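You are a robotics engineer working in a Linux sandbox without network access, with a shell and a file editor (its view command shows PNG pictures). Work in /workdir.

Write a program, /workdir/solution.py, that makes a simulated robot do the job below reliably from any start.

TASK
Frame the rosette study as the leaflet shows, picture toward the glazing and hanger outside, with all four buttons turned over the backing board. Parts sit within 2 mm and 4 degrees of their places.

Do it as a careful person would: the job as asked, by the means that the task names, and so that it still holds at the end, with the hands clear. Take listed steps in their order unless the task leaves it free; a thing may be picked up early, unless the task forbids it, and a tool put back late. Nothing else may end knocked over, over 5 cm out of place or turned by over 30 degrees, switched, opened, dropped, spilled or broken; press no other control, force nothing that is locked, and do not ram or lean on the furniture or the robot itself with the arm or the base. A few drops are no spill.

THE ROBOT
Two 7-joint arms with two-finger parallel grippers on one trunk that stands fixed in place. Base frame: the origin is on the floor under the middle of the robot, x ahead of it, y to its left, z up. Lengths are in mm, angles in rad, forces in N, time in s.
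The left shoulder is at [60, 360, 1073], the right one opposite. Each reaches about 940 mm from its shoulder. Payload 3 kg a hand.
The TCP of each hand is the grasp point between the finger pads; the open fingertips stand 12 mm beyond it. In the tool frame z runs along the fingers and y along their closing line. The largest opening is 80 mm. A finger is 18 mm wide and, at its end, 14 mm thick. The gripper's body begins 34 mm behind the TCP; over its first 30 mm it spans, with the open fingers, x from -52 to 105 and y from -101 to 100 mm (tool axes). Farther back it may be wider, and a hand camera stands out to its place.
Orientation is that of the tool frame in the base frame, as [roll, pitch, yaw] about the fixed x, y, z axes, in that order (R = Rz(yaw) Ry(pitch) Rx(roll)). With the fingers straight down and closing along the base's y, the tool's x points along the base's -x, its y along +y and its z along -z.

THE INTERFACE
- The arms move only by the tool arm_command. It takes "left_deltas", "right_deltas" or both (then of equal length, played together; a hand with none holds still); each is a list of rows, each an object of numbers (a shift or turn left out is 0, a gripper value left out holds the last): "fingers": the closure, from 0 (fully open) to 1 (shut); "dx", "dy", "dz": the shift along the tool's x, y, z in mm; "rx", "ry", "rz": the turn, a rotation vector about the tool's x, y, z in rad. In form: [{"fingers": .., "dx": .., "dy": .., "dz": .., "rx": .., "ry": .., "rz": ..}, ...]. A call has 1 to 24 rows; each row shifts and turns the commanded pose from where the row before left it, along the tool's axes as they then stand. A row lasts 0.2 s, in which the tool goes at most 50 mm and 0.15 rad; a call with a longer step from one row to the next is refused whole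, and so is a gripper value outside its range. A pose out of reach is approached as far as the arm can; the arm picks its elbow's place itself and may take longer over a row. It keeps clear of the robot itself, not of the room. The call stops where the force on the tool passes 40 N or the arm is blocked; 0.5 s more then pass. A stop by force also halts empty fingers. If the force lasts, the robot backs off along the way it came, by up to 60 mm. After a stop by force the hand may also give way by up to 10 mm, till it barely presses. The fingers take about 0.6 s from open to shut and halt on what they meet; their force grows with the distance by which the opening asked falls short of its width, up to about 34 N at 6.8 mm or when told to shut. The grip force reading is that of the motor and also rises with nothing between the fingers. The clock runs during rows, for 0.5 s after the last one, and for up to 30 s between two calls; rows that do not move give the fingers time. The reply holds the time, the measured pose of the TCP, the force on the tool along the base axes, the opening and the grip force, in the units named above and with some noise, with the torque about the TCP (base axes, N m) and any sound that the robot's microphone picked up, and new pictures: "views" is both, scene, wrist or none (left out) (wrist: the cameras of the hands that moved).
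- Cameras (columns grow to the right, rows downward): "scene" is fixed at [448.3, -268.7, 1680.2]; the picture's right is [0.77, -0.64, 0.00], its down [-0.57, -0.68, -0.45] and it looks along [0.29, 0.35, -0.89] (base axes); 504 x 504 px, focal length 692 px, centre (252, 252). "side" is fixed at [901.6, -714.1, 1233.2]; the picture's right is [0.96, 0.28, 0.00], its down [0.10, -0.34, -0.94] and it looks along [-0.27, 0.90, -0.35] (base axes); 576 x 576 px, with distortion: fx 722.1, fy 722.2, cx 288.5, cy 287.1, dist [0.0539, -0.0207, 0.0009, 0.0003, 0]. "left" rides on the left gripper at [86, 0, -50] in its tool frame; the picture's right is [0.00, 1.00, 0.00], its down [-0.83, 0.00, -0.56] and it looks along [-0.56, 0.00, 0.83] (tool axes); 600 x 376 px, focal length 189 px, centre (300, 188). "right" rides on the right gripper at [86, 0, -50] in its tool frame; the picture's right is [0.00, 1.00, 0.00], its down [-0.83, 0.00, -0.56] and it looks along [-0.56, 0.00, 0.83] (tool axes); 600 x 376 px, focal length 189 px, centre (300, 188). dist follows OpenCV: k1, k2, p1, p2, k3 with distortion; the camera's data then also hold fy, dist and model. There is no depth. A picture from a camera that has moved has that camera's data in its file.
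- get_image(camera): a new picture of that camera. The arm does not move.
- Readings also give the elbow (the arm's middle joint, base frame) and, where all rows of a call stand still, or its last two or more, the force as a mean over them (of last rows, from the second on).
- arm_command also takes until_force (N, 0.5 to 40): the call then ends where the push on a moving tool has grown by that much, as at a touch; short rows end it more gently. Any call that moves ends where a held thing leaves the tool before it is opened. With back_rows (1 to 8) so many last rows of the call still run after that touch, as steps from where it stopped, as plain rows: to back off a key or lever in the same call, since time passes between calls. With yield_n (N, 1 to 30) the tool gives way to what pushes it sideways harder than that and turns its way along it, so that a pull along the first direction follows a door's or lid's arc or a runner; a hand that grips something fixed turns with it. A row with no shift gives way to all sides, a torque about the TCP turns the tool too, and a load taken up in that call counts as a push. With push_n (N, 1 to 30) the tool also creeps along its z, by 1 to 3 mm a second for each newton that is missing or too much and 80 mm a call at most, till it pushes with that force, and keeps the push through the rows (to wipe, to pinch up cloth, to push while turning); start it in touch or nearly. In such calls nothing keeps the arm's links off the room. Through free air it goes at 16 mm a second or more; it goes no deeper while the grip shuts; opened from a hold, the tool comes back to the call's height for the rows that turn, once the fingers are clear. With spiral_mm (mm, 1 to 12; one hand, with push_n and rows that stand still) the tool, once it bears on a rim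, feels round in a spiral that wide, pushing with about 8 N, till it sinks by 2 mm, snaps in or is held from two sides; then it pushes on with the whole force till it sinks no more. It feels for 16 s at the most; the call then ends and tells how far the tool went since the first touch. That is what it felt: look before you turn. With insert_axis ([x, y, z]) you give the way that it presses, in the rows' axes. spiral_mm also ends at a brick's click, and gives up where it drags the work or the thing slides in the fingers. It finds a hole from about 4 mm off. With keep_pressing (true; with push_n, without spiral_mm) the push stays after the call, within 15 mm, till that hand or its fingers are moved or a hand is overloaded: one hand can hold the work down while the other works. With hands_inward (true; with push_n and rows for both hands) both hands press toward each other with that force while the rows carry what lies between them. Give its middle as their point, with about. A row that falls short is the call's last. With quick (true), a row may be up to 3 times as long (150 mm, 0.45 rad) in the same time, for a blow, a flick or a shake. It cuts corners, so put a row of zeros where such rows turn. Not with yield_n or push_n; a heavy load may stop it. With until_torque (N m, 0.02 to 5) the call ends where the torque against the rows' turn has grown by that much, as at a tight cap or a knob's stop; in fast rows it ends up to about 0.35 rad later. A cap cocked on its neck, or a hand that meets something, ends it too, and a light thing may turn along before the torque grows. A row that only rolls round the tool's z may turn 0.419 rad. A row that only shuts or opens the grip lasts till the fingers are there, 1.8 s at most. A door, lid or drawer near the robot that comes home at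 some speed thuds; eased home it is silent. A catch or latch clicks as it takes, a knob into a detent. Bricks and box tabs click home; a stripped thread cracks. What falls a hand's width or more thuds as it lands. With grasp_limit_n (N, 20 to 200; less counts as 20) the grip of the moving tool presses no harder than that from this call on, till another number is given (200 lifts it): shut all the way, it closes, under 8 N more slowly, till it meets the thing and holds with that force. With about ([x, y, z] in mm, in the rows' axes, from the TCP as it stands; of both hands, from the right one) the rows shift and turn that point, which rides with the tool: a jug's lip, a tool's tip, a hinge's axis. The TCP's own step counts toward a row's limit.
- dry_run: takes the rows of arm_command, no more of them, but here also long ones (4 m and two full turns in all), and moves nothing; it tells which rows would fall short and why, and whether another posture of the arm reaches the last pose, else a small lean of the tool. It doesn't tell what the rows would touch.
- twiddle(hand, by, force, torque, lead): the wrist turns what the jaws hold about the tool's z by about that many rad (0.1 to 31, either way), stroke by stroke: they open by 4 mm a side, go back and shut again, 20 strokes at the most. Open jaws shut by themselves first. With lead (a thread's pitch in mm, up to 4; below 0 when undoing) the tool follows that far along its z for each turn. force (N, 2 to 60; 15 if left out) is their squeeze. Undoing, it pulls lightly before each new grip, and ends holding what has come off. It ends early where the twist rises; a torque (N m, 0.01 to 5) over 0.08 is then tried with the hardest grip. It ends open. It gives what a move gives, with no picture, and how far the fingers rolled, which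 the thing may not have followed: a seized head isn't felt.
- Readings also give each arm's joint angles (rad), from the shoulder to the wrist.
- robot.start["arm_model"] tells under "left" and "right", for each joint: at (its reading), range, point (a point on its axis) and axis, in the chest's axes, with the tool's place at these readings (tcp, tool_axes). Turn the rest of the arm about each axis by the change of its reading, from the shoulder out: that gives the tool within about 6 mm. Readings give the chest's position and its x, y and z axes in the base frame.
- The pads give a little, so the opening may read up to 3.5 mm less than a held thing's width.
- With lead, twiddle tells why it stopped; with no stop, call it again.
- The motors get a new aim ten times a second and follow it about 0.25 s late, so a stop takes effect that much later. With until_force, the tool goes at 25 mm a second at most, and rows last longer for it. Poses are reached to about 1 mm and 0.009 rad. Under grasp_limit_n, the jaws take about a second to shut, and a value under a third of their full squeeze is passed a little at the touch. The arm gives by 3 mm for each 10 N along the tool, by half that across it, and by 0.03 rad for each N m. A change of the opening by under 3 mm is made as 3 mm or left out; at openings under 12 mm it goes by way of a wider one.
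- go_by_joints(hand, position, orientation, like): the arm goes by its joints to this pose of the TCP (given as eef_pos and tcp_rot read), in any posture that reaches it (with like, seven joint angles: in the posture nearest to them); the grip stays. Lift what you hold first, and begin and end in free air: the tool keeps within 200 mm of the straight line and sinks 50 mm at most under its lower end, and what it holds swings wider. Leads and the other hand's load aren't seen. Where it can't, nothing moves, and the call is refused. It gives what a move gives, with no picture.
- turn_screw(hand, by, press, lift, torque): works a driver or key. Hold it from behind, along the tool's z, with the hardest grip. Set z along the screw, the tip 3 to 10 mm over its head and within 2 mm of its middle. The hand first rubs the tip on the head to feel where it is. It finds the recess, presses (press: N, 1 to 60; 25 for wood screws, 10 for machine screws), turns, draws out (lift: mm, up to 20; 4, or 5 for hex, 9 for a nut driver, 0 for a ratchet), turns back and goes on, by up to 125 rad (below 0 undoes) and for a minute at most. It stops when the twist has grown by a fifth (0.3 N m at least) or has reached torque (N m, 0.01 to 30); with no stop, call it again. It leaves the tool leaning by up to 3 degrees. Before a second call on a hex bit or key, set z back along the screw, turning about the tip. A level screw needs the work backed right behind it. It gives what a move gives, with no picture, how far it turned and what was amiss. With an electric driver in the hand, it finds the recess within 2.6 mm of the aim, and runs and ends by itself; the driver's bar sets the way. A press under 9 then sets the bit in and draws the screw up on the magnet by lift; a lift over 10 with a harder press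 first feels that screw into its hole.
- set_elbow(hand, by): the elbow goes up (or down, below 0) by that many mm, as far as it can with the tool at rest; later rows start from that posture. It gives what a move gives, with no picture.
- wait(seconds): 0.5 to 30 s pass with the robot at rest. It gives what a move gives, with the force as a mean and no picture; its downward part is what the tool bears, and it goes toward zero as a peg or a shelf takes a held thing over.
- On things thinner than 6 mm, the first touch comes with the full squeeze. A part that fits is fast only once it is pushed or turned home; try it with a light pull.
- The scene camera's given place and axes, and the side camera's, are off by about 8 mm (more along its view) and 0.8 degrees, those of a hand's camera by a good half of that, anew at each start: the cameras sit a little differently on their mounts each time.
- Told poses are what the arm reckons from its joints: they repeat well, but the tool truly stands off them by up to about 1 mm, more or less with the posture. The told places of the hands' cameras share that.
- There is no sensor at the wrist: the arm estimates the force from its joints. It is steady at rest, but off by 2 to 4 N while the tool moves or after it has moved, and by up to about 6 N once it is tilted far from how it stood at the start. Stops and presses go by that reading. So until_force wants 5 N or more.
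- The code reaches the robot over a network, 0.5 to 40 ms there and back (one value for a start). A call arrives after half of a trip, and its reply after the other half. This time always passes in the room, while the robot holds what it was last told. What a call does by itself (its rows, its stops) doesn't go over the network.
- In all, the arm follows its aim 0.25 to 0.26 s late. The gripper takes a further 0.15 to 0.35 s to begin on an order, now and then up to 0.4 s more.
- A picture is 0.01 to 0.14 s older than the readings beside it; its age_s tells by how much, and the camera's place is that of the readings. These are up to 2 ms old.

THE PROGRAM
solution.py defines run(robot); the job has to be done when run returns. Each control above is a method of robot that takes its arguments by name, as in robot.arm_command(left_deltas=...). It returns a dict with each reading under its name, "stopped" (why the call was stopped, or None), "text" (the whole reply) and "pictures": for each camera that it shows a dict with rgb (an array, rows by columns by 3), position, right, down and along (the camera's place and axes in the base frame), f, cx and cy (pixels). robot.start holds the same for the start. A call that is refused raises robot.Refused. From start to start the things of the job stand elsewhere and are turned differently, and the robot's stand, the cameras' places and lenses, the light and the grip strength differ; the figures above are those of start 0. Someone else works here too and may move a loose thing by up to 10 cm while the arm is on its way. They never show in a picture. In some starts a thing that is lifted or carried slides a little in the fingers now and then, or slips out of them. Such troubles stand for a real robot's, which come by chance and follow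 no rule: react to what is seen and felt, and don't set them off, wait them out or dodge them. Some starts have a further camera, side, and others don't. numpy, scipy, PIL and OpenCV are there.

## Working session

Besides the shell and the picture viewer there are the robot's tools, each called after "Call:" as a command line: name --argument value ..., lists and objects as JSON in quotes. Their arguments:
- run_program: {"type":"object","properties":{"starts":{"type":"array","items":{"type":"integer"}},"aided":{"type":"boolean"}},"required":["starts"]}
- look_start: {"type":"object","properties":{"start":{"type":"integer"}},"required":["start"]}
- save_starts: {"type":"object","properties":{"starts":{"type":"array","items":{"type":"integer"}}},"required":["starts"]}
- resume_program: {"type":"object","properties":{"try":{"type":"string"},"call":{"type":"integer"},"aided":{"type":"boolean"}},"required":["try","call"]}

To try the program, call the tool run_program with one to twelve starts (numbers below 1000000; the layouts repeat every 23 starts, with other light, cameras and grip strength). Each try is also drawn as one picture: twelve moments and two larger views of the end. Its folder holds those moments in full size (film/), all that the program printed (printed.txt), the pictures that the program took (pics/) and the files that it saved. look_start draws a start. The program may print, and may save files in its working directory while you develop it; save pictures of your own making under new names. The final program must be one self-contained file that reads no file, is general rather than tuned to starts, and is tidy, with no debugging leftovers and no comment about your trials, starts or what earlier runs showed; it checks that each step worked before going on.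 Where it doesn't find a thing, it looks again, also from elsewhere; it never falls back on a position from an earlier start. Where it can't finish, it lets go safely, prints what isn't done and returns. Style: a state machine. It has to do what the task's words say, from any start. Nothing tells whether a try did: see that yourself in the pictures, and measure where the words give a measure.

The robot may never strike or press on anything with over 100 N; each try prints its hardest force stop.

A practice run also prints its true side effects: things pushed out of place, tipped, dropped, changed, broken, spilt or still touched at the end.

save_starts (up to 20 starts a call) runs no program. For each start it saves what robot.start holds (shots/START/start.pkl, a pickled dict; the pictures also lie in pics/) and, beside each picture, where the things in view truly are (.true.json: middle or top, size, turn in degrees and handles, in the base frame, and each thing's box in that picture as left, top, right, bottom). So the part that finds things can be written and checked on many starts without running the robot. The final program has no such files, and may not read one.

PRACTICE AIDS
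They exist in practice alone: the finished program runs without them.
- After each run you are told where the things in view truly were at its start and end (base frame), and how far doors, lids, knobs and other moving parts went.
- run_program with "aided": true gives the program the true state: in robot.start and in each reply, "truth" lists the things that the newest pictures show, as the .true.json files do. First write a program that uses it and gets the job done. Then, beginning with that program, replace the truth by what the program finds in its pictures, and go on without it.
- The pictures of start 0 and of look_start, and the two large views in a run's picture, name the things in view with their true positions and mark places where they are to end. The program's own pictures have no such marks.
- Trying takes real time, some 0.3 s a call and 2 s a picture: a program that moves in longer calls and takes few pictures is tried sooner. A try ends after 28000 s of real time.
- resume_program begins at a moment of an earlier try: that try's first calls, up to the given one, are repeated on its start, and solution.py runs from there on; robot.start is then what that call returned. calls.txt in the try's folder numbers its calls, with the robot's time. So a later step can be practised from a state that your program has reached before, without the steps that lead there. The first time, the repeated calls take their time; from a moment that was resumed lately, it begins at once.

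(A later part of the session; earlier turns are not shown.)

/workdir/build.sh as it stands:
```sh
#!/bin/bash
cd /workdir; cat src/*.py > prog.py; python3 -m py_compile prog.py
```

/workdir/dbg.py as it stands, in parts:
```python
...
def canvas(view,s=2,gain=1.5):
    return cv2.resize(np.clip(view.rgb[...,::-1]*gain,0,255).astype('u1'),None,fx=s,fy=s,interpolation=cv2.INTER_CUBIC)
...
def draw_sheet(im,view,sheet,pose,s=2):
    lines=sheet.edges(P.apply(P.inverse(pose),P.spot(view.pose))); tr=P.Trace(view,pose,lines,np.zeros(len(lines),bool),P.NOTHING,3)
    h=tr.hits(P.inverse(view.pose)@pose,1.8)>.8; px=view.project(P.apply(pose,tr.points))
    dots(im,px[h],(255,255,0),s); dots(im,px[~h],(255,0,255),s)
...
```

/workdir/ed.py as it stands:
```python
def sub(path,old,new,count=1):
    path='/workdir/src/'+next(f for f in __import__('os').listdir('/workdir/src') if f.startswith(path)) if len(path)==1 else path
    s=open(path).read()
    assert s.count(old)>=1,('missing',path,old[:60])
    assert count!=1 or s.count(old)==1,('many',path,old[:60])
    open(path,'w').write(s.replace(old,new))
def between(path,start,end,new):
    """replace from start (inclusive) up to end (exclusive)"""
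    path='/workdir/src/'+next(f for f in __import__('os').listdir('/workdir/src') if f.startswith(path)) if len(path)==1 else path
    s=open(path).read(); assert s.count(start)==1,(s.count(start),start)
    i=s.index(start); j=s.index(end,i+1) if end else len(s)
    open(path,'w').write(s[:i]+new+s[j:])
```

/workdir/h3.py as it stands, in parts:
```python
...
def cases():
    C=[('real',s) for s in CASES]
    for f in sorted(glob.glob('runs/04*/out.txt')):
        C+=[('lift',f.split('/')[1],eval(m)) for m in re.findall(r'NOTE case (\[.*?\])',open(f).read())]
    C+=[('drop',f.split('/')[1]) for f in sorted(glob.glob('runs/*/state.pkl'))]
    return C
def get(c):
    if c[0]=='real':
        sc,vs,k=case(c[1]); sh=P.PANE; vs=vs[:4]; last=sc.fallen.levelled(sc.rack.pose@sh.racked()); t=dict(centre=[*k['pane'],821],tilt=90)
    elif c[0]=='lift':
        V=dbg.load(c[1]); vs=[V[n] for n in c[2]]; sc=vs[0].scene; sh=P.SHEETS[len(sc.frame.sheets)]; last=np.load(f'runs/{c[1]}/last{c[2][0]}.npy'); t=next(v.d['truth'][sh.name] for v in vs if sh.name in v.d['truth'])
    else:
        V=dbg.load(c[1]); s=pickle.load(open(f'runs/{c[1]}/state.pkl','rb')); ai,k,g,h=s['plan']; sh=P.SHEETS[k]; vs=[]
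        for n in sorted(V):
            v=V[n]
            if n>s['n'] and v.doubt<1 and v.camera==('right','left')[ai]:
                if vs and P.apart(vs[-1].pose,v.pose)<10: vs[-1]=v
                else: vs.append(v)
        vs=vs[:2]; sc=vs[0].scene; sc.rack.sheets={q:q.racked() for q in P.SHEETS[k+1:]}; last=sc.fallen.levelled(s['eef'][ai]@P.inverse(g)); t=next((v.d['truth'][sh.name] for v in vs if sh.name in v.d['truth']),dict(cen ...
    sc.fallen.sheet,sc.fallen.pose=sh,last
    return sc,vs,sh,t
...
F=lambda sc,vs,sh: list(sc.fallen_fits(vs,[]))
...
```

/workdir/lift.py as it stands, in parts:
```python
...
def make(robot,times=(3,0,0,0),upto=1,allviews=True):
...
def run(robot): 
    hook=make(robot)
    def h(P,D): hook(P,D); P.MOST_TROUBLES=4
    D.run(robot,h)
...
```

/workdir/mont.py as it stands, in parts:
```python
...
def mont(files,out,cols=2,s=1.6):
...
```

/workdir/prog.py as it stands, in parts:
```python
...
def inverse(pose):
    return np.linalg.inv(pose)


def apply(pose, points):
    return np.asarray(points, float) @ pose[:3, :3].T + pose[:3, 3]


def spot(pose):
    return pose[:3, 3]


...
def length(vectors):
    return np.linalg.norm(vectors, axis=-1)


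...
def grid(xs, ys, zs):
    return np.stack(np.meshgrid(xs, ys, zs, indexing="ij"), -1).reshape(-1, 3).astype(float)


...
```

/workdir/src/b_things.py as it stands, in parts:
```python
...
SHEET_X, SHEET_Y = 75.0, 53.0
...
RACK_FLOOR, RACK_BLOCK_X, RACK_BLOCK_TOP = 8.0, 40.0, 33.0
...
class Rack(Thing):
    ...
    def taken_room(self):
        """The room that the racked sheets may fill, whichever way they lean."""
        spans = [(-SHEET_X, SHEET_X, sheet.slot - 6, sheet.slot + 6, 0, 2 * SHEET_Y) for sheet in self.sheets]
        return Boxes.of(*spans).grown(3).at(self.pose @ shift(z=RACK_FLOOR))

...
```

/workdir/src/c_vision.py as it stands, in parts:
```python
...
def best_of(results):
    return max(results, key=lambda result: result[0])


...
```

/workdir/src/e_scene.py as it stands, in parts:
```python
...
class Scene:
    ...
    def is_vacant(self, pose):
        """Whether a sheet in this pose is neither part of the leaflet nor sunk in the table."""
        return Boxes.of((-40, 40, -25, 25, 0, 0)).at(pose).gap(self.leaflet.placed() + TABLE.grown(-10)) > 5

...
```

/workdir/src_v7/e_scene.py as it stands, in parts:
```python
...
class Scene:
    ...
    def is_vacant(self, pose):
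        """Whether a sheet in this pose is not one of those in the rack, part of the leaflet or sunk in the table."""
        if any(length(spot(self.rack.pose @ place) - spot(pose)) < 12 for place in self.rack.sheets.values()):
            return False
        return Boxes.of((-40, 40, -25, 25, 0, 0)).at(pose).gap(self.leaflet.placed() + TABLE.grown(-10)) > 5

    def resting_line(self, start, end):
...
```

View /workdir/m.png

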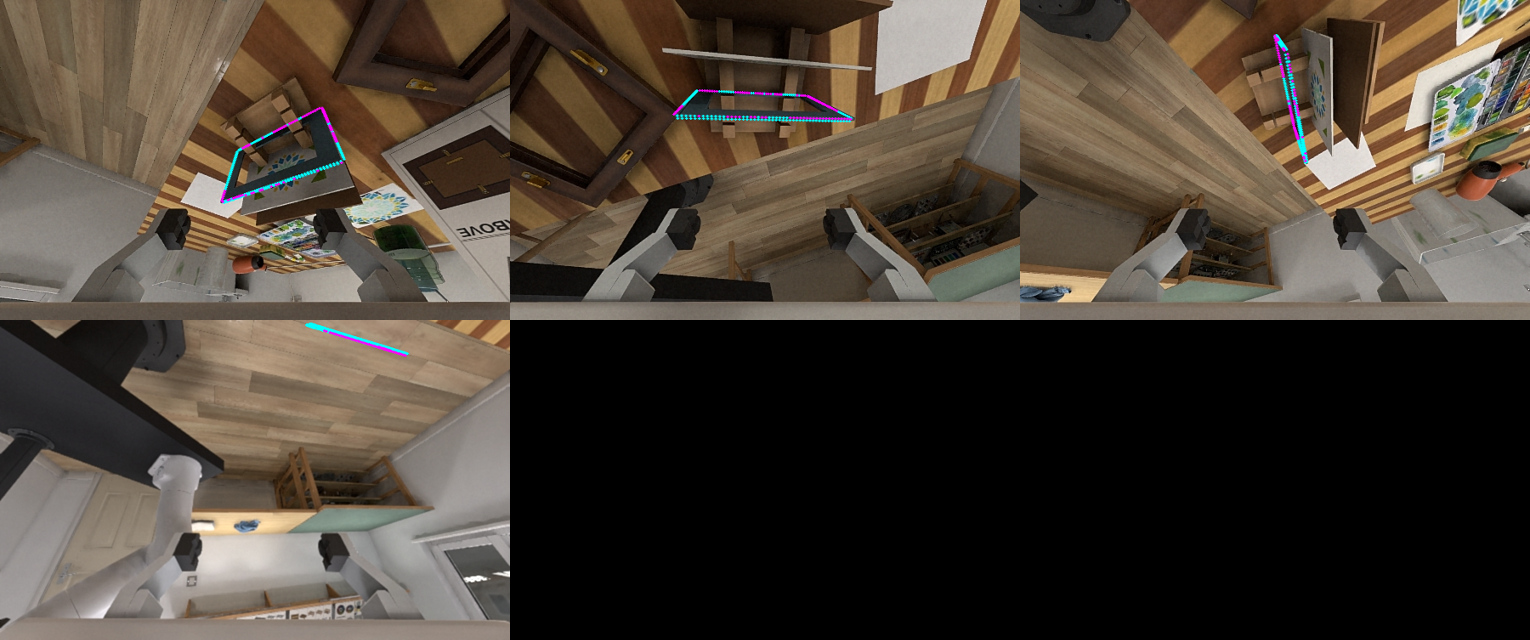

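```bash
cd /workdir && cat > e5.py <<'E'
from ed import *
sub('b','sheet.slot - 6, sheet.slot + 6','sheet.slot - 9, sheet.slot + 9')
sub('e','''        """Whether a sheet in this pose is neither part of the leaflet nor sunk in the table."""
''','''        """Whether a sheet in this pose is not one of those in the rack, part of the leaflet or sunk in the table."""
        middle = apply(inverse(self.rack.pose), spot(pose))
        if any(length(middle - [0, sheet.slot, RACK_FLOOR + SHEET_Y]) < 15 for sheet in self.rack.sheets):
            return False
''')
E
python3 e5.py && ./build.sh && sed -i 's/vs=vs\[:2\]; sc=vs\[0\].scene/vs=vs[:3]; sc=vs[1].scene/' h3.py && OMP_NUM_THREADS=1 python3 h3.py 2>&1 | cut -c1-45 | paste - - | tail -60
```

```text
2032     pane  z 821 t  90 | 0.89 0.63 0.52 o	2034     pane  z 821 t  90 | 0.90 0.59 0.46 o
tart1100 pane  z 821 t  86 | 0.82 0.63 0.45 o	tart1100 pane  z 821 t  87 | 0.86 0.69 0.41 o
tart1100 pane  z 821 t  94 | 0.84 0.56 0.42 o	tart1101 pane  z 821 t  86 | 0.86 0.62 0.36 o
tart1101 pane  z 821 t  86 | 0.86 0.63 0.47 o	tart1101 pane  z   1 t   0 | 0.00 0.31 0.31 -
tart1102 pane  z 821 t  86 | 0.90 0.51 0.50 o	tart1102 pane  z   1 t 180 | 0.00 0.46 0.46 -
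tart1103 pane  z 840 t 116 | 0.76 0.66 0.29 o	tart1104 pane  z 821 t  94 | 0.88 0.52 0.48 o
tart1104 pane  z 821 t  86 | 0.80 0.59 0.46 o	tart1104 pane  z   1 t 180 | 0.00 0.42 0.42 -
tart1105 pane  z 821 t  88 | 0.83 0.55 0.41 o	tart1105 pane  z 821 t  87 | 0.85 0.58 0.44 o
tart1105 pane  z 821 t  86 | 0.85 0.57 0.41 o	tart1106 pane  z 821 t  86 | 0.77 0.74 0.32 o
tart1106 pane  z 821 t  94 | 0.78 0.54 0.36 o	tart1106 pane  z 821 t  93 | 0.79 0.61 0.37 o
tart1107 pane  z 821 t  94 | 0.88 0.52 0.45 o	tart1107 pane  z 821 t  94 | 0.88 0.51 0.45 o
tart1107 pane  z 821 t  93 | 0.89 0.52 0.39 o	tart1108 pane  z 821 t  86 | 0.79 0.61 0.36 o
tart1108 pane  z 821 t  94 | 0.79 0.56 0.45 o	tart1108 pane  z 821 t  94 | 0.86 0.49 0.48 o
tart1109 pane  z 840 t 116 | 0.85 0.68 0.40 o	_start14 mount z 779 t 180 | 0.00 0.48 0.48 -
_start15 board z 786 t   8 | 0.90 0.39 0.39 o	_start17 board z 781 t   3 | 0.92 0.45 0.45 o
_start18 mount z 787 t 173 | 0.79 0.34 0.34 o	_start20 mount z 777 t 165 | 0.88 0.76 0.55 o
_start21 mount z 783 t   6 | 0.90 0.40 0.40 o	_start22 board z 788 t  10 | 0.89 0.72 0.72 o
_start23 pane  z 786 t  11 | 0.90 0.38 0.38 o	_start24 mount z 783 t   8 | 0.83 0.36 0.36 o
_start28 pane  z 783 t  15 | 0.89 0.28 0.28 o	016_start29 no views
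024_start1 no views	_start10 mount z 841 t 112 | 0.61 0.34 0.30 o
_start11 mount z 781 t  20 | 0.78 0.33 0.33 o	_start13 pane  z 840 t 115 | 0.86 0.71 0.38 o
_start16 pane  z 793 t 180 | 0.92 0.43 0.43 o	_start19 study z 841 t 114 | 0.88 0.48 0.48 o
4_start2 pane  z 765 t 175 | 0.00 0.21 0.21 -	4_start3 mount z   1 t 180 | 0.00 0.33 0.33 -
4_start5 study z   1 t 180 | 0.00 0.53 0.53 -	4_start6 pane  z   1 t   0 | 0.00 0.67 0.67 X
4_start7 pane  z   1 t 180 | 0.00 0.34 0.34 -	4_start9 pane  z 787 t 174 | 0.70 0.53 0.24 o
```

```bash
cd /workdir && cat > h4.py <<'E'
from h3 import *
C=cases(); ims=[]
for c in [c for c in C if c[1].endswith(('start14','4_start6','_start10'))]:
    sc,vs,sh,t=get(c); vs=vs[:3]; s,p=P.best_of(F(sc,vs,sh)); l=P.inverse(sc.rack.pose)@p; print(c,[v.no for v in vs],round(s,2),P.spot(p),t['centre'],P.apply(l,P.grid([0],(-53,53),[0])).ravel(),P.apply(P.inverse(sc.rack.pose),t['centre']))
    for v in (vs+vs)[:3]: im=dbg.canvas(v,1,1.4); dbg.draw_sheet(im,v,sh,p,1); ims.append(im)
mont.mont(ims,'m.png',3,0.8)
E
OMP_NUM_THREADS=1 python3 h4.py
```

```text
('drop', '016_start14') [71, 75, 79] 0.48 [ 720.89 -102.53  809.86] [606.0, 49.0, 779.0] [ -98.27    6.33  101.66 -105.33  -15.02   -1.93] [-260.71  100.09   19.  ]
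('drop', '024_start10') [71, 76, 93] 0.61 [ 487.17 -587.63  841.48] [487.0, -588.0, 841.0] [  1.91  20.39 130.57   2.16 -19.59  32.39] [ 2.39  0.19 81.  ]
('drop', '024_start6') [37, 42] 0.67 [706.59 129.76 816.82] [861.0, -1137.0, 1.0] [-122.67  129.66   97.21 -145.14  194.5    16.42] [ 556.24 -911.33 -759.  ]
```

View /workdir/m.png

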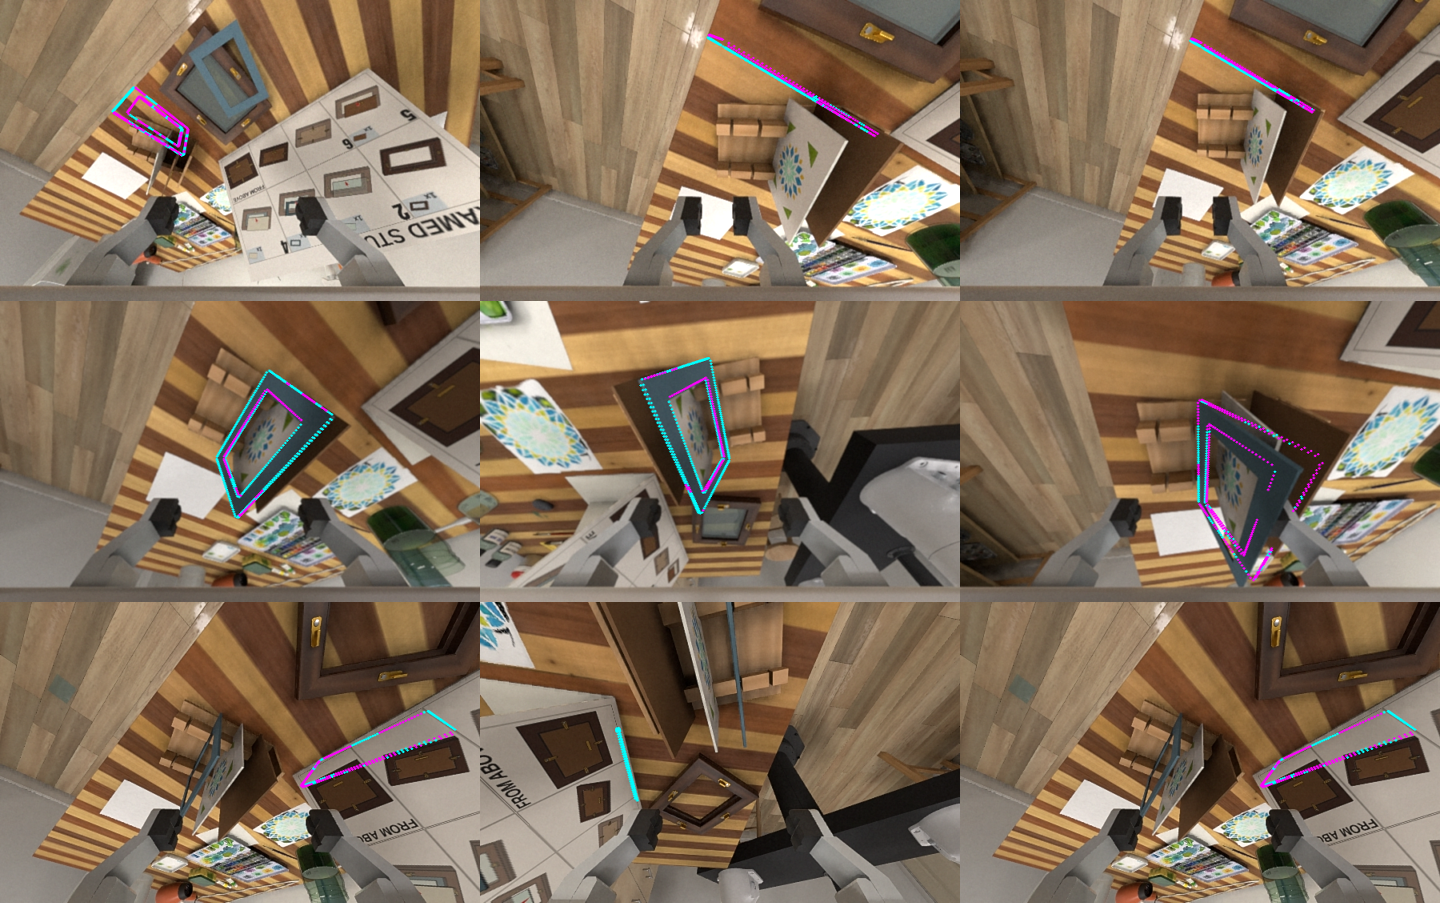

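```bash
cd /workdir && cat >> lift.py <<'E'
def each(robot):
    hook=make(robot,times=(1,1,1,1),upto=4)
    def h(P,D): hook(P,D); P.print=lambda *a: D.out('PRINT',*a)
    D.run(robot,h)
E
printf "import sys; sys.path.insert(0,'/workdir')\nfrom lift import each as run\n" > solution.py
```

```text
(no output)
```

Call:
run_program --starts '[1110,1111,1112,1113,1114,1115,1116,1117]' --aided true

```text
start 1110: the program ran to its end; ended at 541 s after 264 calls; force stops 0; side effects: none; picture: runs/042_start1110/film.png
truly, at the start (base frame, mm): picture frame middle [553.0, 124.0, 769.0], turned 102.0 degrees; glazing pane middle [732.0, -129.0, 821.0], turned -26.0 degrees; window mount middle [748.0, -95.0, 821.0], turned -26.0 degrees; rosette study middle [763.0, -64.0, 821.0], turned -26.0 degrees; backing board middle [779.0, -31.0, 821.0], turned -26.0 degrees; framing leaflet middle [721.0, 290.0, 893.0], turned -45.0 degrees; front turn button middle [616.0, 148.0, 782.0], turned to 0.0 degrees (shut 0.0, open 90.0); right turn button middle [525.0, 208.0, 782.0], turned to 0.0 degrees (shut 0.0, open 90.0); back turn button middle [491.0, 100.0, 782.0], turned to 0.0 degrees (shut 0.0, open 90.0); left turn button middle [582.0, 40.0, 782.0], turned to 0.0 degrees (shut 0.0, open 90.0); framing rack middle [758.0, -75.0, 797.0], turned -26.0 degrees; brush drawer middle [570.0, 202.0, 648.0], slid to 0.0 (shut 0.0, open 300.0); round brush middle [888.0, 455.0, 764.0], turned 43.0 degrees; mop brush middle [858.0, 486.0, 766.0], turned 48.0 degrees
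truly, at the end (base frame, mm): picture frame middle [550.0, 123.0, 769.0], turned 101.0 degrees; glazing pane middle [550.0, 124.0, 768.0], turned 101.0 degrees; window mount middle [744.0, -102.0, 821.0], turned -26.0 degrees; rosette study middle [761.0, -67.0, 821.0], turned -26.0 degrees; backing board middle [777.0, -34.0, 821.0], turned -26.0 degrees; framing rack middle [757.0, -76.0, 797.0], turned -26.0 degrees; blank sheet middle [948.0, -268.0, 760.0], its own corners [[836.0, -271.0, 761.0], [961.0, -379.0, 761.0], [1059.0, -266.0, 761.0], [935.0, -158.0, 761.0]], 100% lying open; left turn button middle [578.0, 38.0, 782.0], turned to 0.0 degrees (shut 0.0, open 90.0); front turn button middle [613.0, 146.0, 782.0], turned to 0.0 degrees (shut 0.0, open 90.0); paper towel middle [1071.0, -53.0, 760.0], its own corners [[976.0, -33.0, 761.0], [1055.0, -149.0, 760.0], [1166.0, -73.0, 760.0], [1088.0, 43.0, 761.0]], 100% lying open; back turn button middle [488.0, 100.0, 782.0], turned to 0.0 degrees (shut 0.0, open 90.0); flower painting middle [999.0, 123.0, 761.0], its own corners [[885.0, 125.0, 762.0], [1012.0, 13.0, 763.0], [1110.0, 120.0, 762.0], [989.0, 233.0, 762.0]], 100% lying open; mixing flap middle [1135.0, -88.0, 772.0], turned to 180.0 degrees (shut 0.0, open 180.0); framing leaflet middle [721.0, 290.0, 893.0], turned -45.0 degrees
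truly, parts that move: front turn button turns from 0 (shut) to 90 (open) degrees: 0 at the start, 0 to 0 on the way, 0 at the end; right turn button turns from 0 (shut) to 90 (open) degrees: 0 at the start, 0 to 0 on the way, 0 at the end; back turn button turns from 0 (shut) to 90 (open) degrees: 0 at the start, 0 to 0 on the way, 0 at the end; left turn button turns from 0 (shut) to 90 (open) degrees: 0 at the start, 0 to 0 on the way, 0 at the end; brush drawer slides from 0 (shut) to 300 (open) mm: 0 at the start, 0 to 0 on the way, 0 at the end; mixing flap turns from 0 (shut) to 180 (open) degrees: 180 at the start, 180 to 180 on the way, 180 at the end

start 1111: the program ran to its end; ended at 731 s after 487 calls; force stops 0; side effects: none; picture: runs/042_start1111/film.png
truly, at the start (base frame, mm): picture frame middle [583.0, 93.0, 769.0], turned 147.0 degrees; glazing pane middle [749.0, -147.0, 821.0], turned -47.0 degrees; window mount middle [776.0, -122.0, 821.0], turned -47.0 degrees; rosette study middle [801.0, -98.0, 821.0], turned -47.0 degrees; backing board middle [828.0, -73.0, 821.0], turned -47.0 degrees; framing leaflet middle [756.0, 255.0, 893.0], turned -45.0 degrees; front turn button middle [611.0, 154.0, 782.0], turned to 0.0 degrees (shut 0.0, open 90.0); right turn button middle [504.0, 133.0, 782.0], turned to 0.0 degrees (shut 0.0, open 90.0); framing rack middle [792.0, -106.0, 797.0], turned -47.0 degrees; left turn button middle [663.0, 54.0, 782.0], turned to 0.0 degrees (shut 0.0, open 90.0); back turn button middle [556.0, 32.0, 782.0], turned to 0.0 degrees (shut 0.0, open 90.0); brush drawer middle [605.0, 167.0, 648.0], slid to 0.0 (shut 0.0, open 300.0)
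truly, at the end (base frame, mm): picture frame middle [588.0, 97.0, 769.0], turned 147.0 degrees; glazing pane middle [588.0, 98.0, 768.0], turned -33.0 degrees; window mount middle [589.0, 97.0, 771.0], turned -33.0 degrees; rosette study middle [590.0, 97.0, 773.0], turned -33.0 degrees; backing board middle [784.0, -112.0, 814.0], turned -45.0 degrees; framing rack middle [756.0, -126.0, 797.0], turned -45.0 degrees; left turn button middle [668.0, 58.0, 782.0], turned to 0.0 degrees (shut 0.0, open 90.0); back turn button middle [561.0, 36.0, 782.0], turned to 0.0 degrees (shut 0.0, open 90.0); front turn button middle [615.0, 158.0, 782.0], turned to 0.0 degrees (shut 0.0, open 90.0); framing leaflet middle [756.0, 255.0, 893.0], turned -45.0 degrees; right turn button middle [509.0, 136.0, 782.0], turned to 0.0 degrees (shut 0.0, open 90.0); flower painting middle [1034.0, 87.0, 761.0], its own corners [[921.0, 90.0, 762.0], [1047.0, -22.0, 763.0], [1145.0, 85.0, 762.0], [1025.0, 198.0, 762.0]], 100% lying open; blank sheet middle [983.0, -304.0, 760.0], its own corners [[872.0, -306.0, 761.0], [996.0, -414.0, 761.0], [1094.0, -301.0, 761.0], [970.0, -193.0, 761.0]], 100% lying open; brush drawer middle [605.0, 167.0, 648.0], slid to 0.0 (shut 0.0, open 300.0); paper towel middle [1107.0, -88.0, 760.0], its own corners [[1011.0, -68.0, 761.0], [1090.0, -184.0, 760.0], [1202.0, -108.0, 760.0], [1123.0, 8.0, 761.0]], 100% lying open; bronze pan middle [1157.0, -9.0, 767.0], turned -45.0 degrees
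truly, parts that move: front turn button turns from 0 (shut) to 90 (open) degrees: 0 at the start, 0 to 0 on the way, 0 at the end; right turn button turns from 0 (shut) to 90 (open) degrees: 0 at the start, 0 to 0 on the way, 0 at the end; left turn button turns from 0 (shut) to 90 (open) degrees: 0 at the start, 0 to 0 on the way, 0 at the end; back turn button turns from 0 (shut) to 90 (open) degrees: 0 at the start, 0 to 0 on the way, 0 at the end; brush drawer slides from 0 (shut) to 300 (open) mm: 0 at the start, 0 to 0 on the way, 0 at the end; mixing flap turns from 0 (shut) to 180 (open) degrees: 180 at the start, 180 to 180 on the way, 180 at the end

start 1112: the program ran to its end; ended at 604 s after 294 calls; force stops 0; side effects: none; picture: runs/042_start1112/film.png
truly, at the start (base frame, mm): picture frame middle [586.0, 79.0, 769.0], turned 34.0 degrees; glazing pane middle [713.0, -113.0, 821.0], turned -26.0 degrees; window mount middle [729.0, -79.0, 821.0], turned -26.0 degrees; rosette study middle [744.0, -48.0, 821.0], turned -26.0 degrees; backing board middle [760.0, -15.0, 821.0], turned -26.0 degrees; back turn button middle [541.0, 129.0, 782.0], turned to 0.0 degrees (shut 0.0, open 90.0); left turn button middle [518.0, 22.0, 782.0], turned to 0.0 degrees (shut 0.0, open 90.0); right turn button middle [653.0, 136.0, 782.0], turned to 0.0 degrees (shut 0.0, open 90.0); framing leaflet middle [724.0, 287.0, 893.0], turned -44.0 degrees; front turn button middle [630.0, 30.0, 782.0], turned to 0.0 degrees (shut 0.0, open 90.0); framing rack middle [738.0, -60.0, 797.0], turned -26.0 degrees; brush drawer middle [570.0, 202.0, 648.0], slid to 0.0 (shut 0.0, open 300.0)
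truly, at the end (base frame, mm): picture frame middle [574.0, 97.0, 769.0], turned 33.0 degrees; glazing pane middle [574.0, 98.0, 768.0], turned 33.0 degrees; window mount middle [725.0, -87.0, 821.0], turned -26.0 degrees; rosette study middle [740.0, -55.0, 821.0], turned -26.0 degrees; backing board middle [758.0, -19.0, 821.0], turned -26.0 degrees; framing rack middle [737.0, -61.0, 797.0], turned -26.0 degrees; front turn button middle [617.0, 47.0, 782.0], turned to 0.0 degrees (shut 0.0, open 90.0); left turn button middle [505.0, 42.0, 782.0], turned to 0.0 degrees (shut 0.0, open 90.0); right turn button middle [642.0, 153.0, 782.0], turned to 0.0 degrees (shut 0.0, open 90.0); back turn button middle [530.0, 148.0, 782.0], turned to 0.0 degrees (shut 0.0, open 90.0); blank sheet middle [948.0, -268.0, 760.0], its own corners [[836.0, -271.0, 761.0], [961.0, -379.0, 761.0], [1059.0, -266.0, 761.0], [935.0, -158.0, 761.0]], 100% lying open; framing leaflet middle [724.0, 287.0, 893.0], turned -44.0 degrees; paper towel middle [1071.0, -53.0, 760.0], its own corners [[976.0, -33.0, 761.0], [1055.0, -149.0, 760.0], [1166.0, -73.0, 760.0], [1088.0, 43.0, 761.0]], 100% lying open; flower painting middle [999.0, 123.0, 761.0], its own corners [[885.0, 125.0, 762.0], [1012.0, 13.0, 763.0], [1110.0, 120.0, 762.0], [989.0, 233.0, 762.0]], 100% lying open
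truly, parts that move: back turn button turns from 0 (shut) to 90 (open) degrees: 0 at the start, 0 to 0 on the way, 0 at the end; left turn button turns from 0 (shut) to 90 (open) degrees: 0 at the start, 0 to 0 on the way, 0 at the end; right turn button turns from 0 (shut) to 90 (open) degrees: 0 at the start, 0 to 0 on the way, 0 at the end; front turn button turns from 0 (shut) to 90 (open) degrees: 0 at the start, 0 to 0 on the way, 0 at the end; brush drawer slides from 0 (shut) to 300 (open) mm: 0 at the start, 0 to 0 on the way, 0 at the end

start 1113: the program ran to its end; ended at 407 s after 296 calls; force stops 0; side effects: none; picture: runs/042_start1113/film.png
truly, at the start (base frame, mm): picture frame middle [723.0, 142.0, 769.0], turned -94.0 degrees; glazing pane middle [673.0, -100.0, 821.0], turned -83.0 degrees; window mount middle [710.0, -96.0, 821.0], turned -83.0 degrees; rosette study middle [745.0, -92.0, 821.0], turned -83.0 degrees; backing board middle [781.0, -88.0, 821.0], turned -83.0 degrees; front turn button middle [657.0, 137.0, 782.0], turned to 0.0 degrees (shut 0.0, open 90.0); left turn button middle [720.0, 230.0, 782.0], turned to 0.0 degrees (shut 0.0, open 90.0); right turn button middle [726.0, 53.0, 782.0], turned to 0.0 degrees (shut 0.0, open 90.0); back turn button middle [790.0, 146.0, 782.0], turned to 0.0 degrees (shut 0.0, open 90.0); blank sheet middle [730.0, -360.0, 760.0], its own corners [[649.0, -283.0, 761.0], [661.0, -448.0, 761.0], [810.0, -437.0, 761.0], [799.0, -273.0, 761.0]], 100% lying open; framing rack middle [732.0, -93.0, 797.0], turned -83.0 degrees
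truly, at the end (base frame, mm): picture frame middle [726.0, 142.0, 769.0], turned -95.0 degrees; glazing pane middle [727.0, 142.0, 768.0], turned -95.0 degrees; window mount middle [727.0, 141.0, 771.0], turned -95.0 degrees; rosette study middle [727.0, 141.0, 773.0], turned -95.0 degrees; backing board middle [727.0, 141.0, 777.0], turned -95.0 degrees; front turn button middle [659.0, 138.0, 782.0], turned to 0.0 degrees (shut 0.0, open 90.0); right turn button middle [728.0, 53.0, 782.0], turned to 0.0 degrees (shut 0.0, open 90.0); back turn button middle [792.0, 146.0, 782.0], turned to 0.0 degrees (shut 0.0, open 90.0); left turn button middle [724.0, 230.0, 782.0], turned to 0.0 degrees (shut 0.0, open 90.0); framing rack middle [709.0, -81.0, 797.0], turned -82.0 degrees; framing leaflet middle [965.0, 195.0, 893.0], turned -90.0 degrees; brush drawer middle [796.0, 240.0, 648.0], slid to 0.0 (shut 0.0, open 300.0); flower painting middle [1043.0, -120.0, 761.0], its own corners [[964.0, -38.0, 762.0], [975.0, -207.0, 763.0], [1120.0, -200.0, 762.0], [1114.0, -35.0, 762.0]], 100% lying open
truly, parts that move: front turn button turns from 0 (shut) to 90 (open) degrees: 0 at the start, 0 to 0 on the way, 0 at the end; left turn button turns from 0 (shut) to 90 (open) degrees: 0 at the start, 0 to 0 on the way, 0 at the end; right turn button turns from 0 (shut) to 90 (open) degrees: 0 at the start, 0 to 0 on the way, 0 at the end; back turn button turns from 0 (shut) to 90 (open) degrees: 0 at the start, 0 to 0 on the way, 0 at the end; brush drawer slides from 0 (shut) to 300 (open) mm: 0 at the start, 0 to 0 on the way, 0 at the end; mixing flap turns from 0 (shut) to 180 (open) degrees: 180 at the start, 180 to 180 on the way, 180 at the end

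start 1114: the program ran to its end; ended at 698 s after 454 calls; force stops 0; side effects: none; picture: runs/042_start1114/film.png
truly, at the start (base frame, mm): picture frame middle [487.0, -285.0, 769.0], turned -99.0 degrees; glazing pane middle [428.0, -594.0, 821.0], turned -84.0 degrees; window mount middle [465.0, -590.0, 821.0], turned -84.0 degrees; rosette study middle [499.0, -586.0, 821.0], turned -84.0 degrees; backing board middle [536.0, -582.0, 821.0], turned -84.0 degrees; framing rack middle [487.0, -587.0, 797.0], turned -84.0 degrees; left turn button middle [491.0, -196.0, 782.0], turned to 0.0 degrees (shut 0.0, open 90.0); right turn button middle [483.0, -373.0, 782.0], turned to 0.0 degrees (shut 0.0, open 90.0); framing leaflet middle [714.0, -261.0, 893.0], turned -91.0 degrees; back turn button middle [554.0, -286.0, 782.0], turned to 0.0 degrees (shut 0.0, open 90.0); front turn button middle [421.0, -284.0, 782.0], turned to 0.0 degrees (shut 0.0, open 90.0); blank sheet middle [480.0, -810.0, 760.0], its own corners [[399.0, -733.0, 761.0], [411.0, -898.0, 761.0], [560.0, -887.0, 761.0], [549.0, -723.0, 761.0]], 100% lying open; brush drawer middle [546.0, -210.0, 648.0], slid to 0.0 (shut 0.0, open 300.0)
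truly, at the end (base frame, mm): picture frame middle [484.0, -285.0, 769.0], turned -100.0 degrees; glazing pane middle [484.0, -284.0, 768.0], turned 80.0 degrees; window mount middle [483.0, -285.0, 771.0], turned 80.0 degrees; rosette study middle [484.0, -284.0, 773.0], turned 80.0 degrees; backing board middle [524.0, -577.0, 815.0], turned -84.0 degrees; framing rack middle [494.0, -586.0, 797.0], turned -84.0 degrees; right turn button middle [479.0, -373.0, 782.0], turned to 0.0 degrees (shut 0.0, open 90.0); back turn button middle [551.0, -287.0, 782.0], turned to 0.0 degrees (shut 0.0, open 90.0); front turn button middle [417.0, -284.0, 782.0], turned to 0.0 degrees (shut 0.0, open 90.0); framing leaflet middle [714.0, -261.0, 893.0], turned -91.0 degrees; flower painting middle [793.0, -570.0, 761.0], its own corners [[714.0, -488.0, 762.0], [725.0, -657.0, 763.0], [869.0, -650.0, 762.0], [864.0, -485.0, 762.0]], 100% lying open; blank sheet middle [480.0, -810.0, 760.0], its own corners [[399.0, -733.0, 761.0], [411.0, -898.0, 761.0], [560.0, -887.0, 761.0], [549.0, -723.0, 761.0]], 100% lying open; paper towel middle [720.0, -745.0, 760.0], its own corners [[667.0, -664.0, 761.0], [640.0, -801.0, 760.0], [773.0, -827.0, 760.0], [799.0, -689.0, 761.0]], 100% lying open; left turn button middle [489.0, -197.0, 782.0], turned to 0.0 degrees (shut 0.0, open 90.0); bronze pan middle [811.0, -725.0, 767.0], turned -90.0 degrees; copper pan middle [811.0, -741.0, 767.0], turned -90.0 degrees
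truly, parts that move: left turn button turns from 0 (shut) to 90 (open) degrees: 0 at the start, 0 to 0 on the way, 0 at the end; right turn button turns from 0 (shut) to 90 (open) degrees: 0 at the start, 0 to 0 on the way, 0 at the end; back turn button turns from 0 (shut) to 90 (open) degrees: 0 at the start, 0 to 0 on the way, 0 at the end; front turn button turns from 0 (shut) to 90 (open) degrees: 0 at the start, 0 to 0 on the way, 0 at the end; brush drawer slides from 0 (shut) to 300 (open) mm: 0 at the start, 0 to 0 on the way, 0 at the end; mixing flap turns from 0 (shut) to 180 (open) degrees: 180 at the start, 180 to 180 on the way, 180 at the end

start 1115: the program ran to its end; ended at 452 s after 317 calls; force stops 0; side effects: none; picture: runs/042_start1115/film.png
truly, at the start (base frame, mm): picture frame middle [489.0, -255.0, 769.0], turned -179.0 degrees; glazing pane middle [444.0, -521.0, 821.0], turned -123.0 degrees; window mount middle [475.0, -541.0, 821.0], turned -123.0 degrees; rosette study middle [504.0, -560.0, 821.0], turned -123.0 degrees; backing board middle [535.0, -580.0, 821.0], turned -123.0 degrees; front turn button middle [478.0, -190.0, 782.0], turned to 0.0 degrees (shut 0.0, open 90.0); framing rack middle [494.0, -553.0, 797.0], turned -123.0 degrees; left turn button middle [577.0, -243.0, 782.0], turned to 0.0 degrees (shut 0.0, open 90.0); framing leaflet middle [715.0, -256.0, 893.0], turned -90.0 degrees; right turn button middle [401.0, -267.0, 782.0], turned to 0.0 degrees (shut 0.0, open 90.0); back turn button middle [500.0, -321.0, 782.0], turned to 0.0 degrees (shut 0.0, open 90.0); blank sheet middle [480.0, -810.0, 760.0], its own corners [[399.0, -733.0, 761.0], [411.0, -898.0,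 761.0], [561.0, -887.0, 761.0], [549.0, -722.0, 761.0]], 100% lying open; brush drawer middle [546.0, -210.0, 648.0], slid to 0.0 (shut 0.0, open 300.0)
truly, at the end (base frame, mm): picture frame middle [482.0, -267.0, 769.0], turned -177.0 degrees; glazing pane middle [482.0, -267.0, 768.0], turned -177.0 degrees; window mount middle [482.0, -268.0, 771.0], turned -177.0 degrees; rosette study middle [483.0, -268.0, 773.0], turned -177.0 degrees; backing board middle [483.0, -268.0, 777.0], turned -177.0 degrees; left turn button middle [569.0, -252.0, 782.0], turned to 0.0 degrees (shut 0.0, open 90.0); back turn button middle [495.0, -332.0, 782.0], turned to 0.0 degrees (shut 0.0, open 90.0); front turn button middle [469.0, -201.0, 782.0], turned to 0.0 degrees (shut 0.0, open 90.0); framing leaflet middle [715.0, -256.0, 893.0], turned -90.0 degrees; right turn button middle [395.0, -281.0, 782.0], turned to 0.0 degrees (shut 0.0, open 90.0); brush drawer middle [546.0, -210.0, 648.0], slid to 0.0 (shut 0.0, open 300.0); framing rack middle [507.0, -561.0, 797.0], turned -123.0 degrees; kneaded eraser middle [914.0, -391.0, 766.0]; flower painting middle [793.0, -570.0, 761.0], its own corners [[714.0, -488.0, 762.0], [725.0, -656.0, 763.0], [870.0, -650.0, 762.0], [864.0, -485.0, 762.0]], 100% lying open; round brush middle [950.0, -256.0, 764.0], turned -2.0 degrees; sketching pencil middle [940.0, -147.0, 764.0], turned 4.0 degrees
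truly, parts that move: front turn button turns from 0 (shut) to 90 (open) degrees: 0 at the start, 0 to 0 on the way, 0 at the end; left turn button turns from 0 (shut) to 90 (open) degrees: 0 at the start, 0 to 0 on the way, 0 at the end; right turn button turns from 0 (shut) to 90 (open) degrees: 0 at the start, 0 to 0 on the way, 0 at the end; back turn button turns from 0 (shut) to 90 (open) degrees: 0 at the start, 0 to 0 on the way, 0 at the end; brush drawer slides from 0 (shut) to 300 (open) mm: 0 at the start, 0 to 0 on the way, 0 at the end; mixing flap turns from 0 (shut) to 180 (open) degrees: 180 at the start, 180 to 180 on the way, 180 at the end

start 1116: the program ran to its end; ended at 674 s after 431 calls; force stops 0; side effects: none; picture: runs/042_start1116/film.png
truly, at the start (base frame, mm): picture frame middle [652.0, 27.0, 769.0], turned -51.0 degrees; glazing pane middle [778.0, -169.0, 821.0], turned -63.0 degrees; window mount middle [811.0, -152.0, 821.0], turned -63.0 degrees; rosette study middle [842.0, -136.0, 821.0], turned -63.0 degrees; backing board middle [875.0, -119.0, 821.0], turned -63.0 degrees; left turn button middle [589.0, 89.0, 782.0], turned to 0.0 degrees (shut 0.0, open 90.0); front turn button middle [607.0, -22.0, 782.0], turned to 0.0 degrees (shut 0.0, open 90.0); back turn button middle [697.0, 76.0, 782.0], turned to 0.0 degrees (shut 0.0, open 90.0); framing leaflet middle [798.0, 205.0, 893.0], turned -46.0 degrees; right turn button middle [715.0, -36.0, 782.0], turned to 0.0 degrees (shut 0.0, open 90.0)
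truly, at the end (base frame, mm): picture frame middle [655.0, 28.0, 769.0], turned -52.0 degrees; glazing pane middle [656.0, 28.0, 768.0], turned -52.0 degrees; window mount middle [656.0, 28.0, 771.0], turned -52.0 degrees; rosette study middle [745.0, -149.0, 793.0], turned -63.0 degrees; backing board middle [796.0, -122.0, 821.0], turned -63.0 degrees; framing rack middle [752.0, -145.0, 797.0], turned -63.0 degrees; right turn button middle [716.0, -35.0, 782.0], turned to 0.0 degrees (shut 0.0, open 90.0); front turn button middle [608.0, -20.0, 782.0], turned to 0.0 degrees (shut 0.0, open 90.0); back turn button middle [701.0, 76.0, 782.0], turned to 0.0 degrees (shut 0.0, open 90.0); left turn button middle [593.0, 92.0, 782.0], turned to 0.0 degrees (shut 0.0, open 90.0); framing leaflet middle [798.0, 205.0, 893.0], turned -46.0 degrees; brush drawer middle [640.0, 131.0, 648.0], slid to 0.0 (shut 0.0, open 300.0); blank sheet middle [1018.0, -339.0, 760.0], its own corners [[907.0, -342.0, 761.0], [1031.0, -450.0, 761.0], [1130.0, -337.0, 761.0], [1005.0, -229.0, 761.0]], 100% lying open; small watercolour block cover middle [458.0, 869.0, 872.0], turned to -0.0 degrees (shut 0.0, open 180.0)
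truly, parts that move: left turn button turns from 0 (shut) to 90 (open) degrees: 0 at the start, 0 to 0 on the way, 0 at the end; front turn button turns from 0 (shut) to 90 (open) degrees: 0 at the start, 0 to 0 on the way, 0 at the end; back turn button turns from 0 (shut) to 90 (open) degrees: 0 at the start, 0 to 0 on the way, 0 at the end; right turn button turns from 0 (shut) to 90 (open) degrees: 0 at the start, 0 to 0 on the way, 0 at the end; small watercolour block cover turns from 0 (shut) to 180 (open) degrees: -0 at the start, -0 to -0 on the way, -0 at the end; brush drawer slides from 0 (shut) to 300 (open) mm: 0 at the start, 0 to 0 on the way, 0 at the end

start 1117: the program ran to its end; ended at 474 s after 305 calls; force stops 0; side effects: none; picture: runs/042_start1117/film.png
truly, at the start (base frame, mm): picture frame middle [634.0, 103.0, 769.0], turned -123.0 degrees; glazing pane middle [790.0, -117.0, 821.0], turned -31.0 degrees; window mount middle [809.0, -85.0, 821.0], turned -31.0 degrees; rosette study middle [826.0, -55.0, 821.0], turned -31.0 degrees; backing board middle [845.0, -23.0, 821.0], turned -31.0 degrees; front turn button middle [573.0, 131.0, 782.0], turned to 0.0 degrees (shut 0.0, open 90.0); left turn button middle [674.0, 182.0, 782.0], turned to 0.0 degrees (shut 0.0, open 90.0); right turn button middle [594.0, 24.0, 782.0], turned to 0.0 degrees (shut 0.0, open 90.0); framing leaflet middle [792.0, 277.0, 893.0], turned -44.0 degrees; back turn button middle [694.0, 76.0, 782.0], turned to 0.0 degrees (shut 0.0, open 90.0)
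truly, at the end (base frame, mm): picture frame middle [629.0, 105.0, 769.0], turned -124.0 degrees; glazing pane middle [629.0, 106.0, 768.0], turned 56.0 degrees; window mount middle [629.0, 105.0, 771.0], turned 56.0 degrees; rosette study middle [629.0, 106.0, 773.0], turned 56.0 degrees; backing board middle [629.0, 105.0, 777.0], turned 56.0 degrees; back turn button middle [689.0, 76.0, 782.0], turned to 0.0 degrees (shut 0.0, open 90.0); left turn button middle [671.0, 183.0, 782.0], turned to 0.0 degrees (shut 0.0, open 90.0); front turn button middle [569.0, 134.0, 782.0], turned to 0.0 degrees (shut 0.0, open 90.0); right turn button middle [588.0, 26.0, 782.0], turned to 0.0 degrees (shut 0.0, open 90.0); framing leaflet middle [792.0, 277.0, 893.0], turned -44.0 degrees; brush drawer middle [640.0, 202.0, 648.0], slid to 0.0 (shut 0.0, open 300.0); framing rack middle [817.0, -71.0, 797.0], turned -30.0 degrees; flower painting middle [1070.0, 123.0, 761.0], its own corners [[956.0, 125.0, 762.0], [1083.0, 13.0, 763.0], [1181.0, 120.0, 762.0], [1060.0, 233.0, 762.0]], 100% lying open
truly, parts that move: front turn button turns from 0 (shut) to 90 (open) degrees: 0 at the start, 0 to 0 on the way, 0 at the end; left turn button turns from 0 (shut) to 90 (open) degrees: 0 at the start, 0 to 0 on the way, 0 at the end; right turn button turns from 0 (shut) to 90 (open) degrees: 0 at the start, 0 to 0 on the way, 0 at the end; back turn button turns from 0 (shut) to 90 (open) degrees: 0 at the start, 0 to 0 on the way, 0 at the end; brush drawer slides from 0 (shut) to 300 (open) mm: 0 at the start, 0 to 0 on the way, 0 at the end; mixing flap turns from 0 (shut) to 180 (open) degrees: 180 at the start, 180 to 180 on the way, 180 at the end
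```

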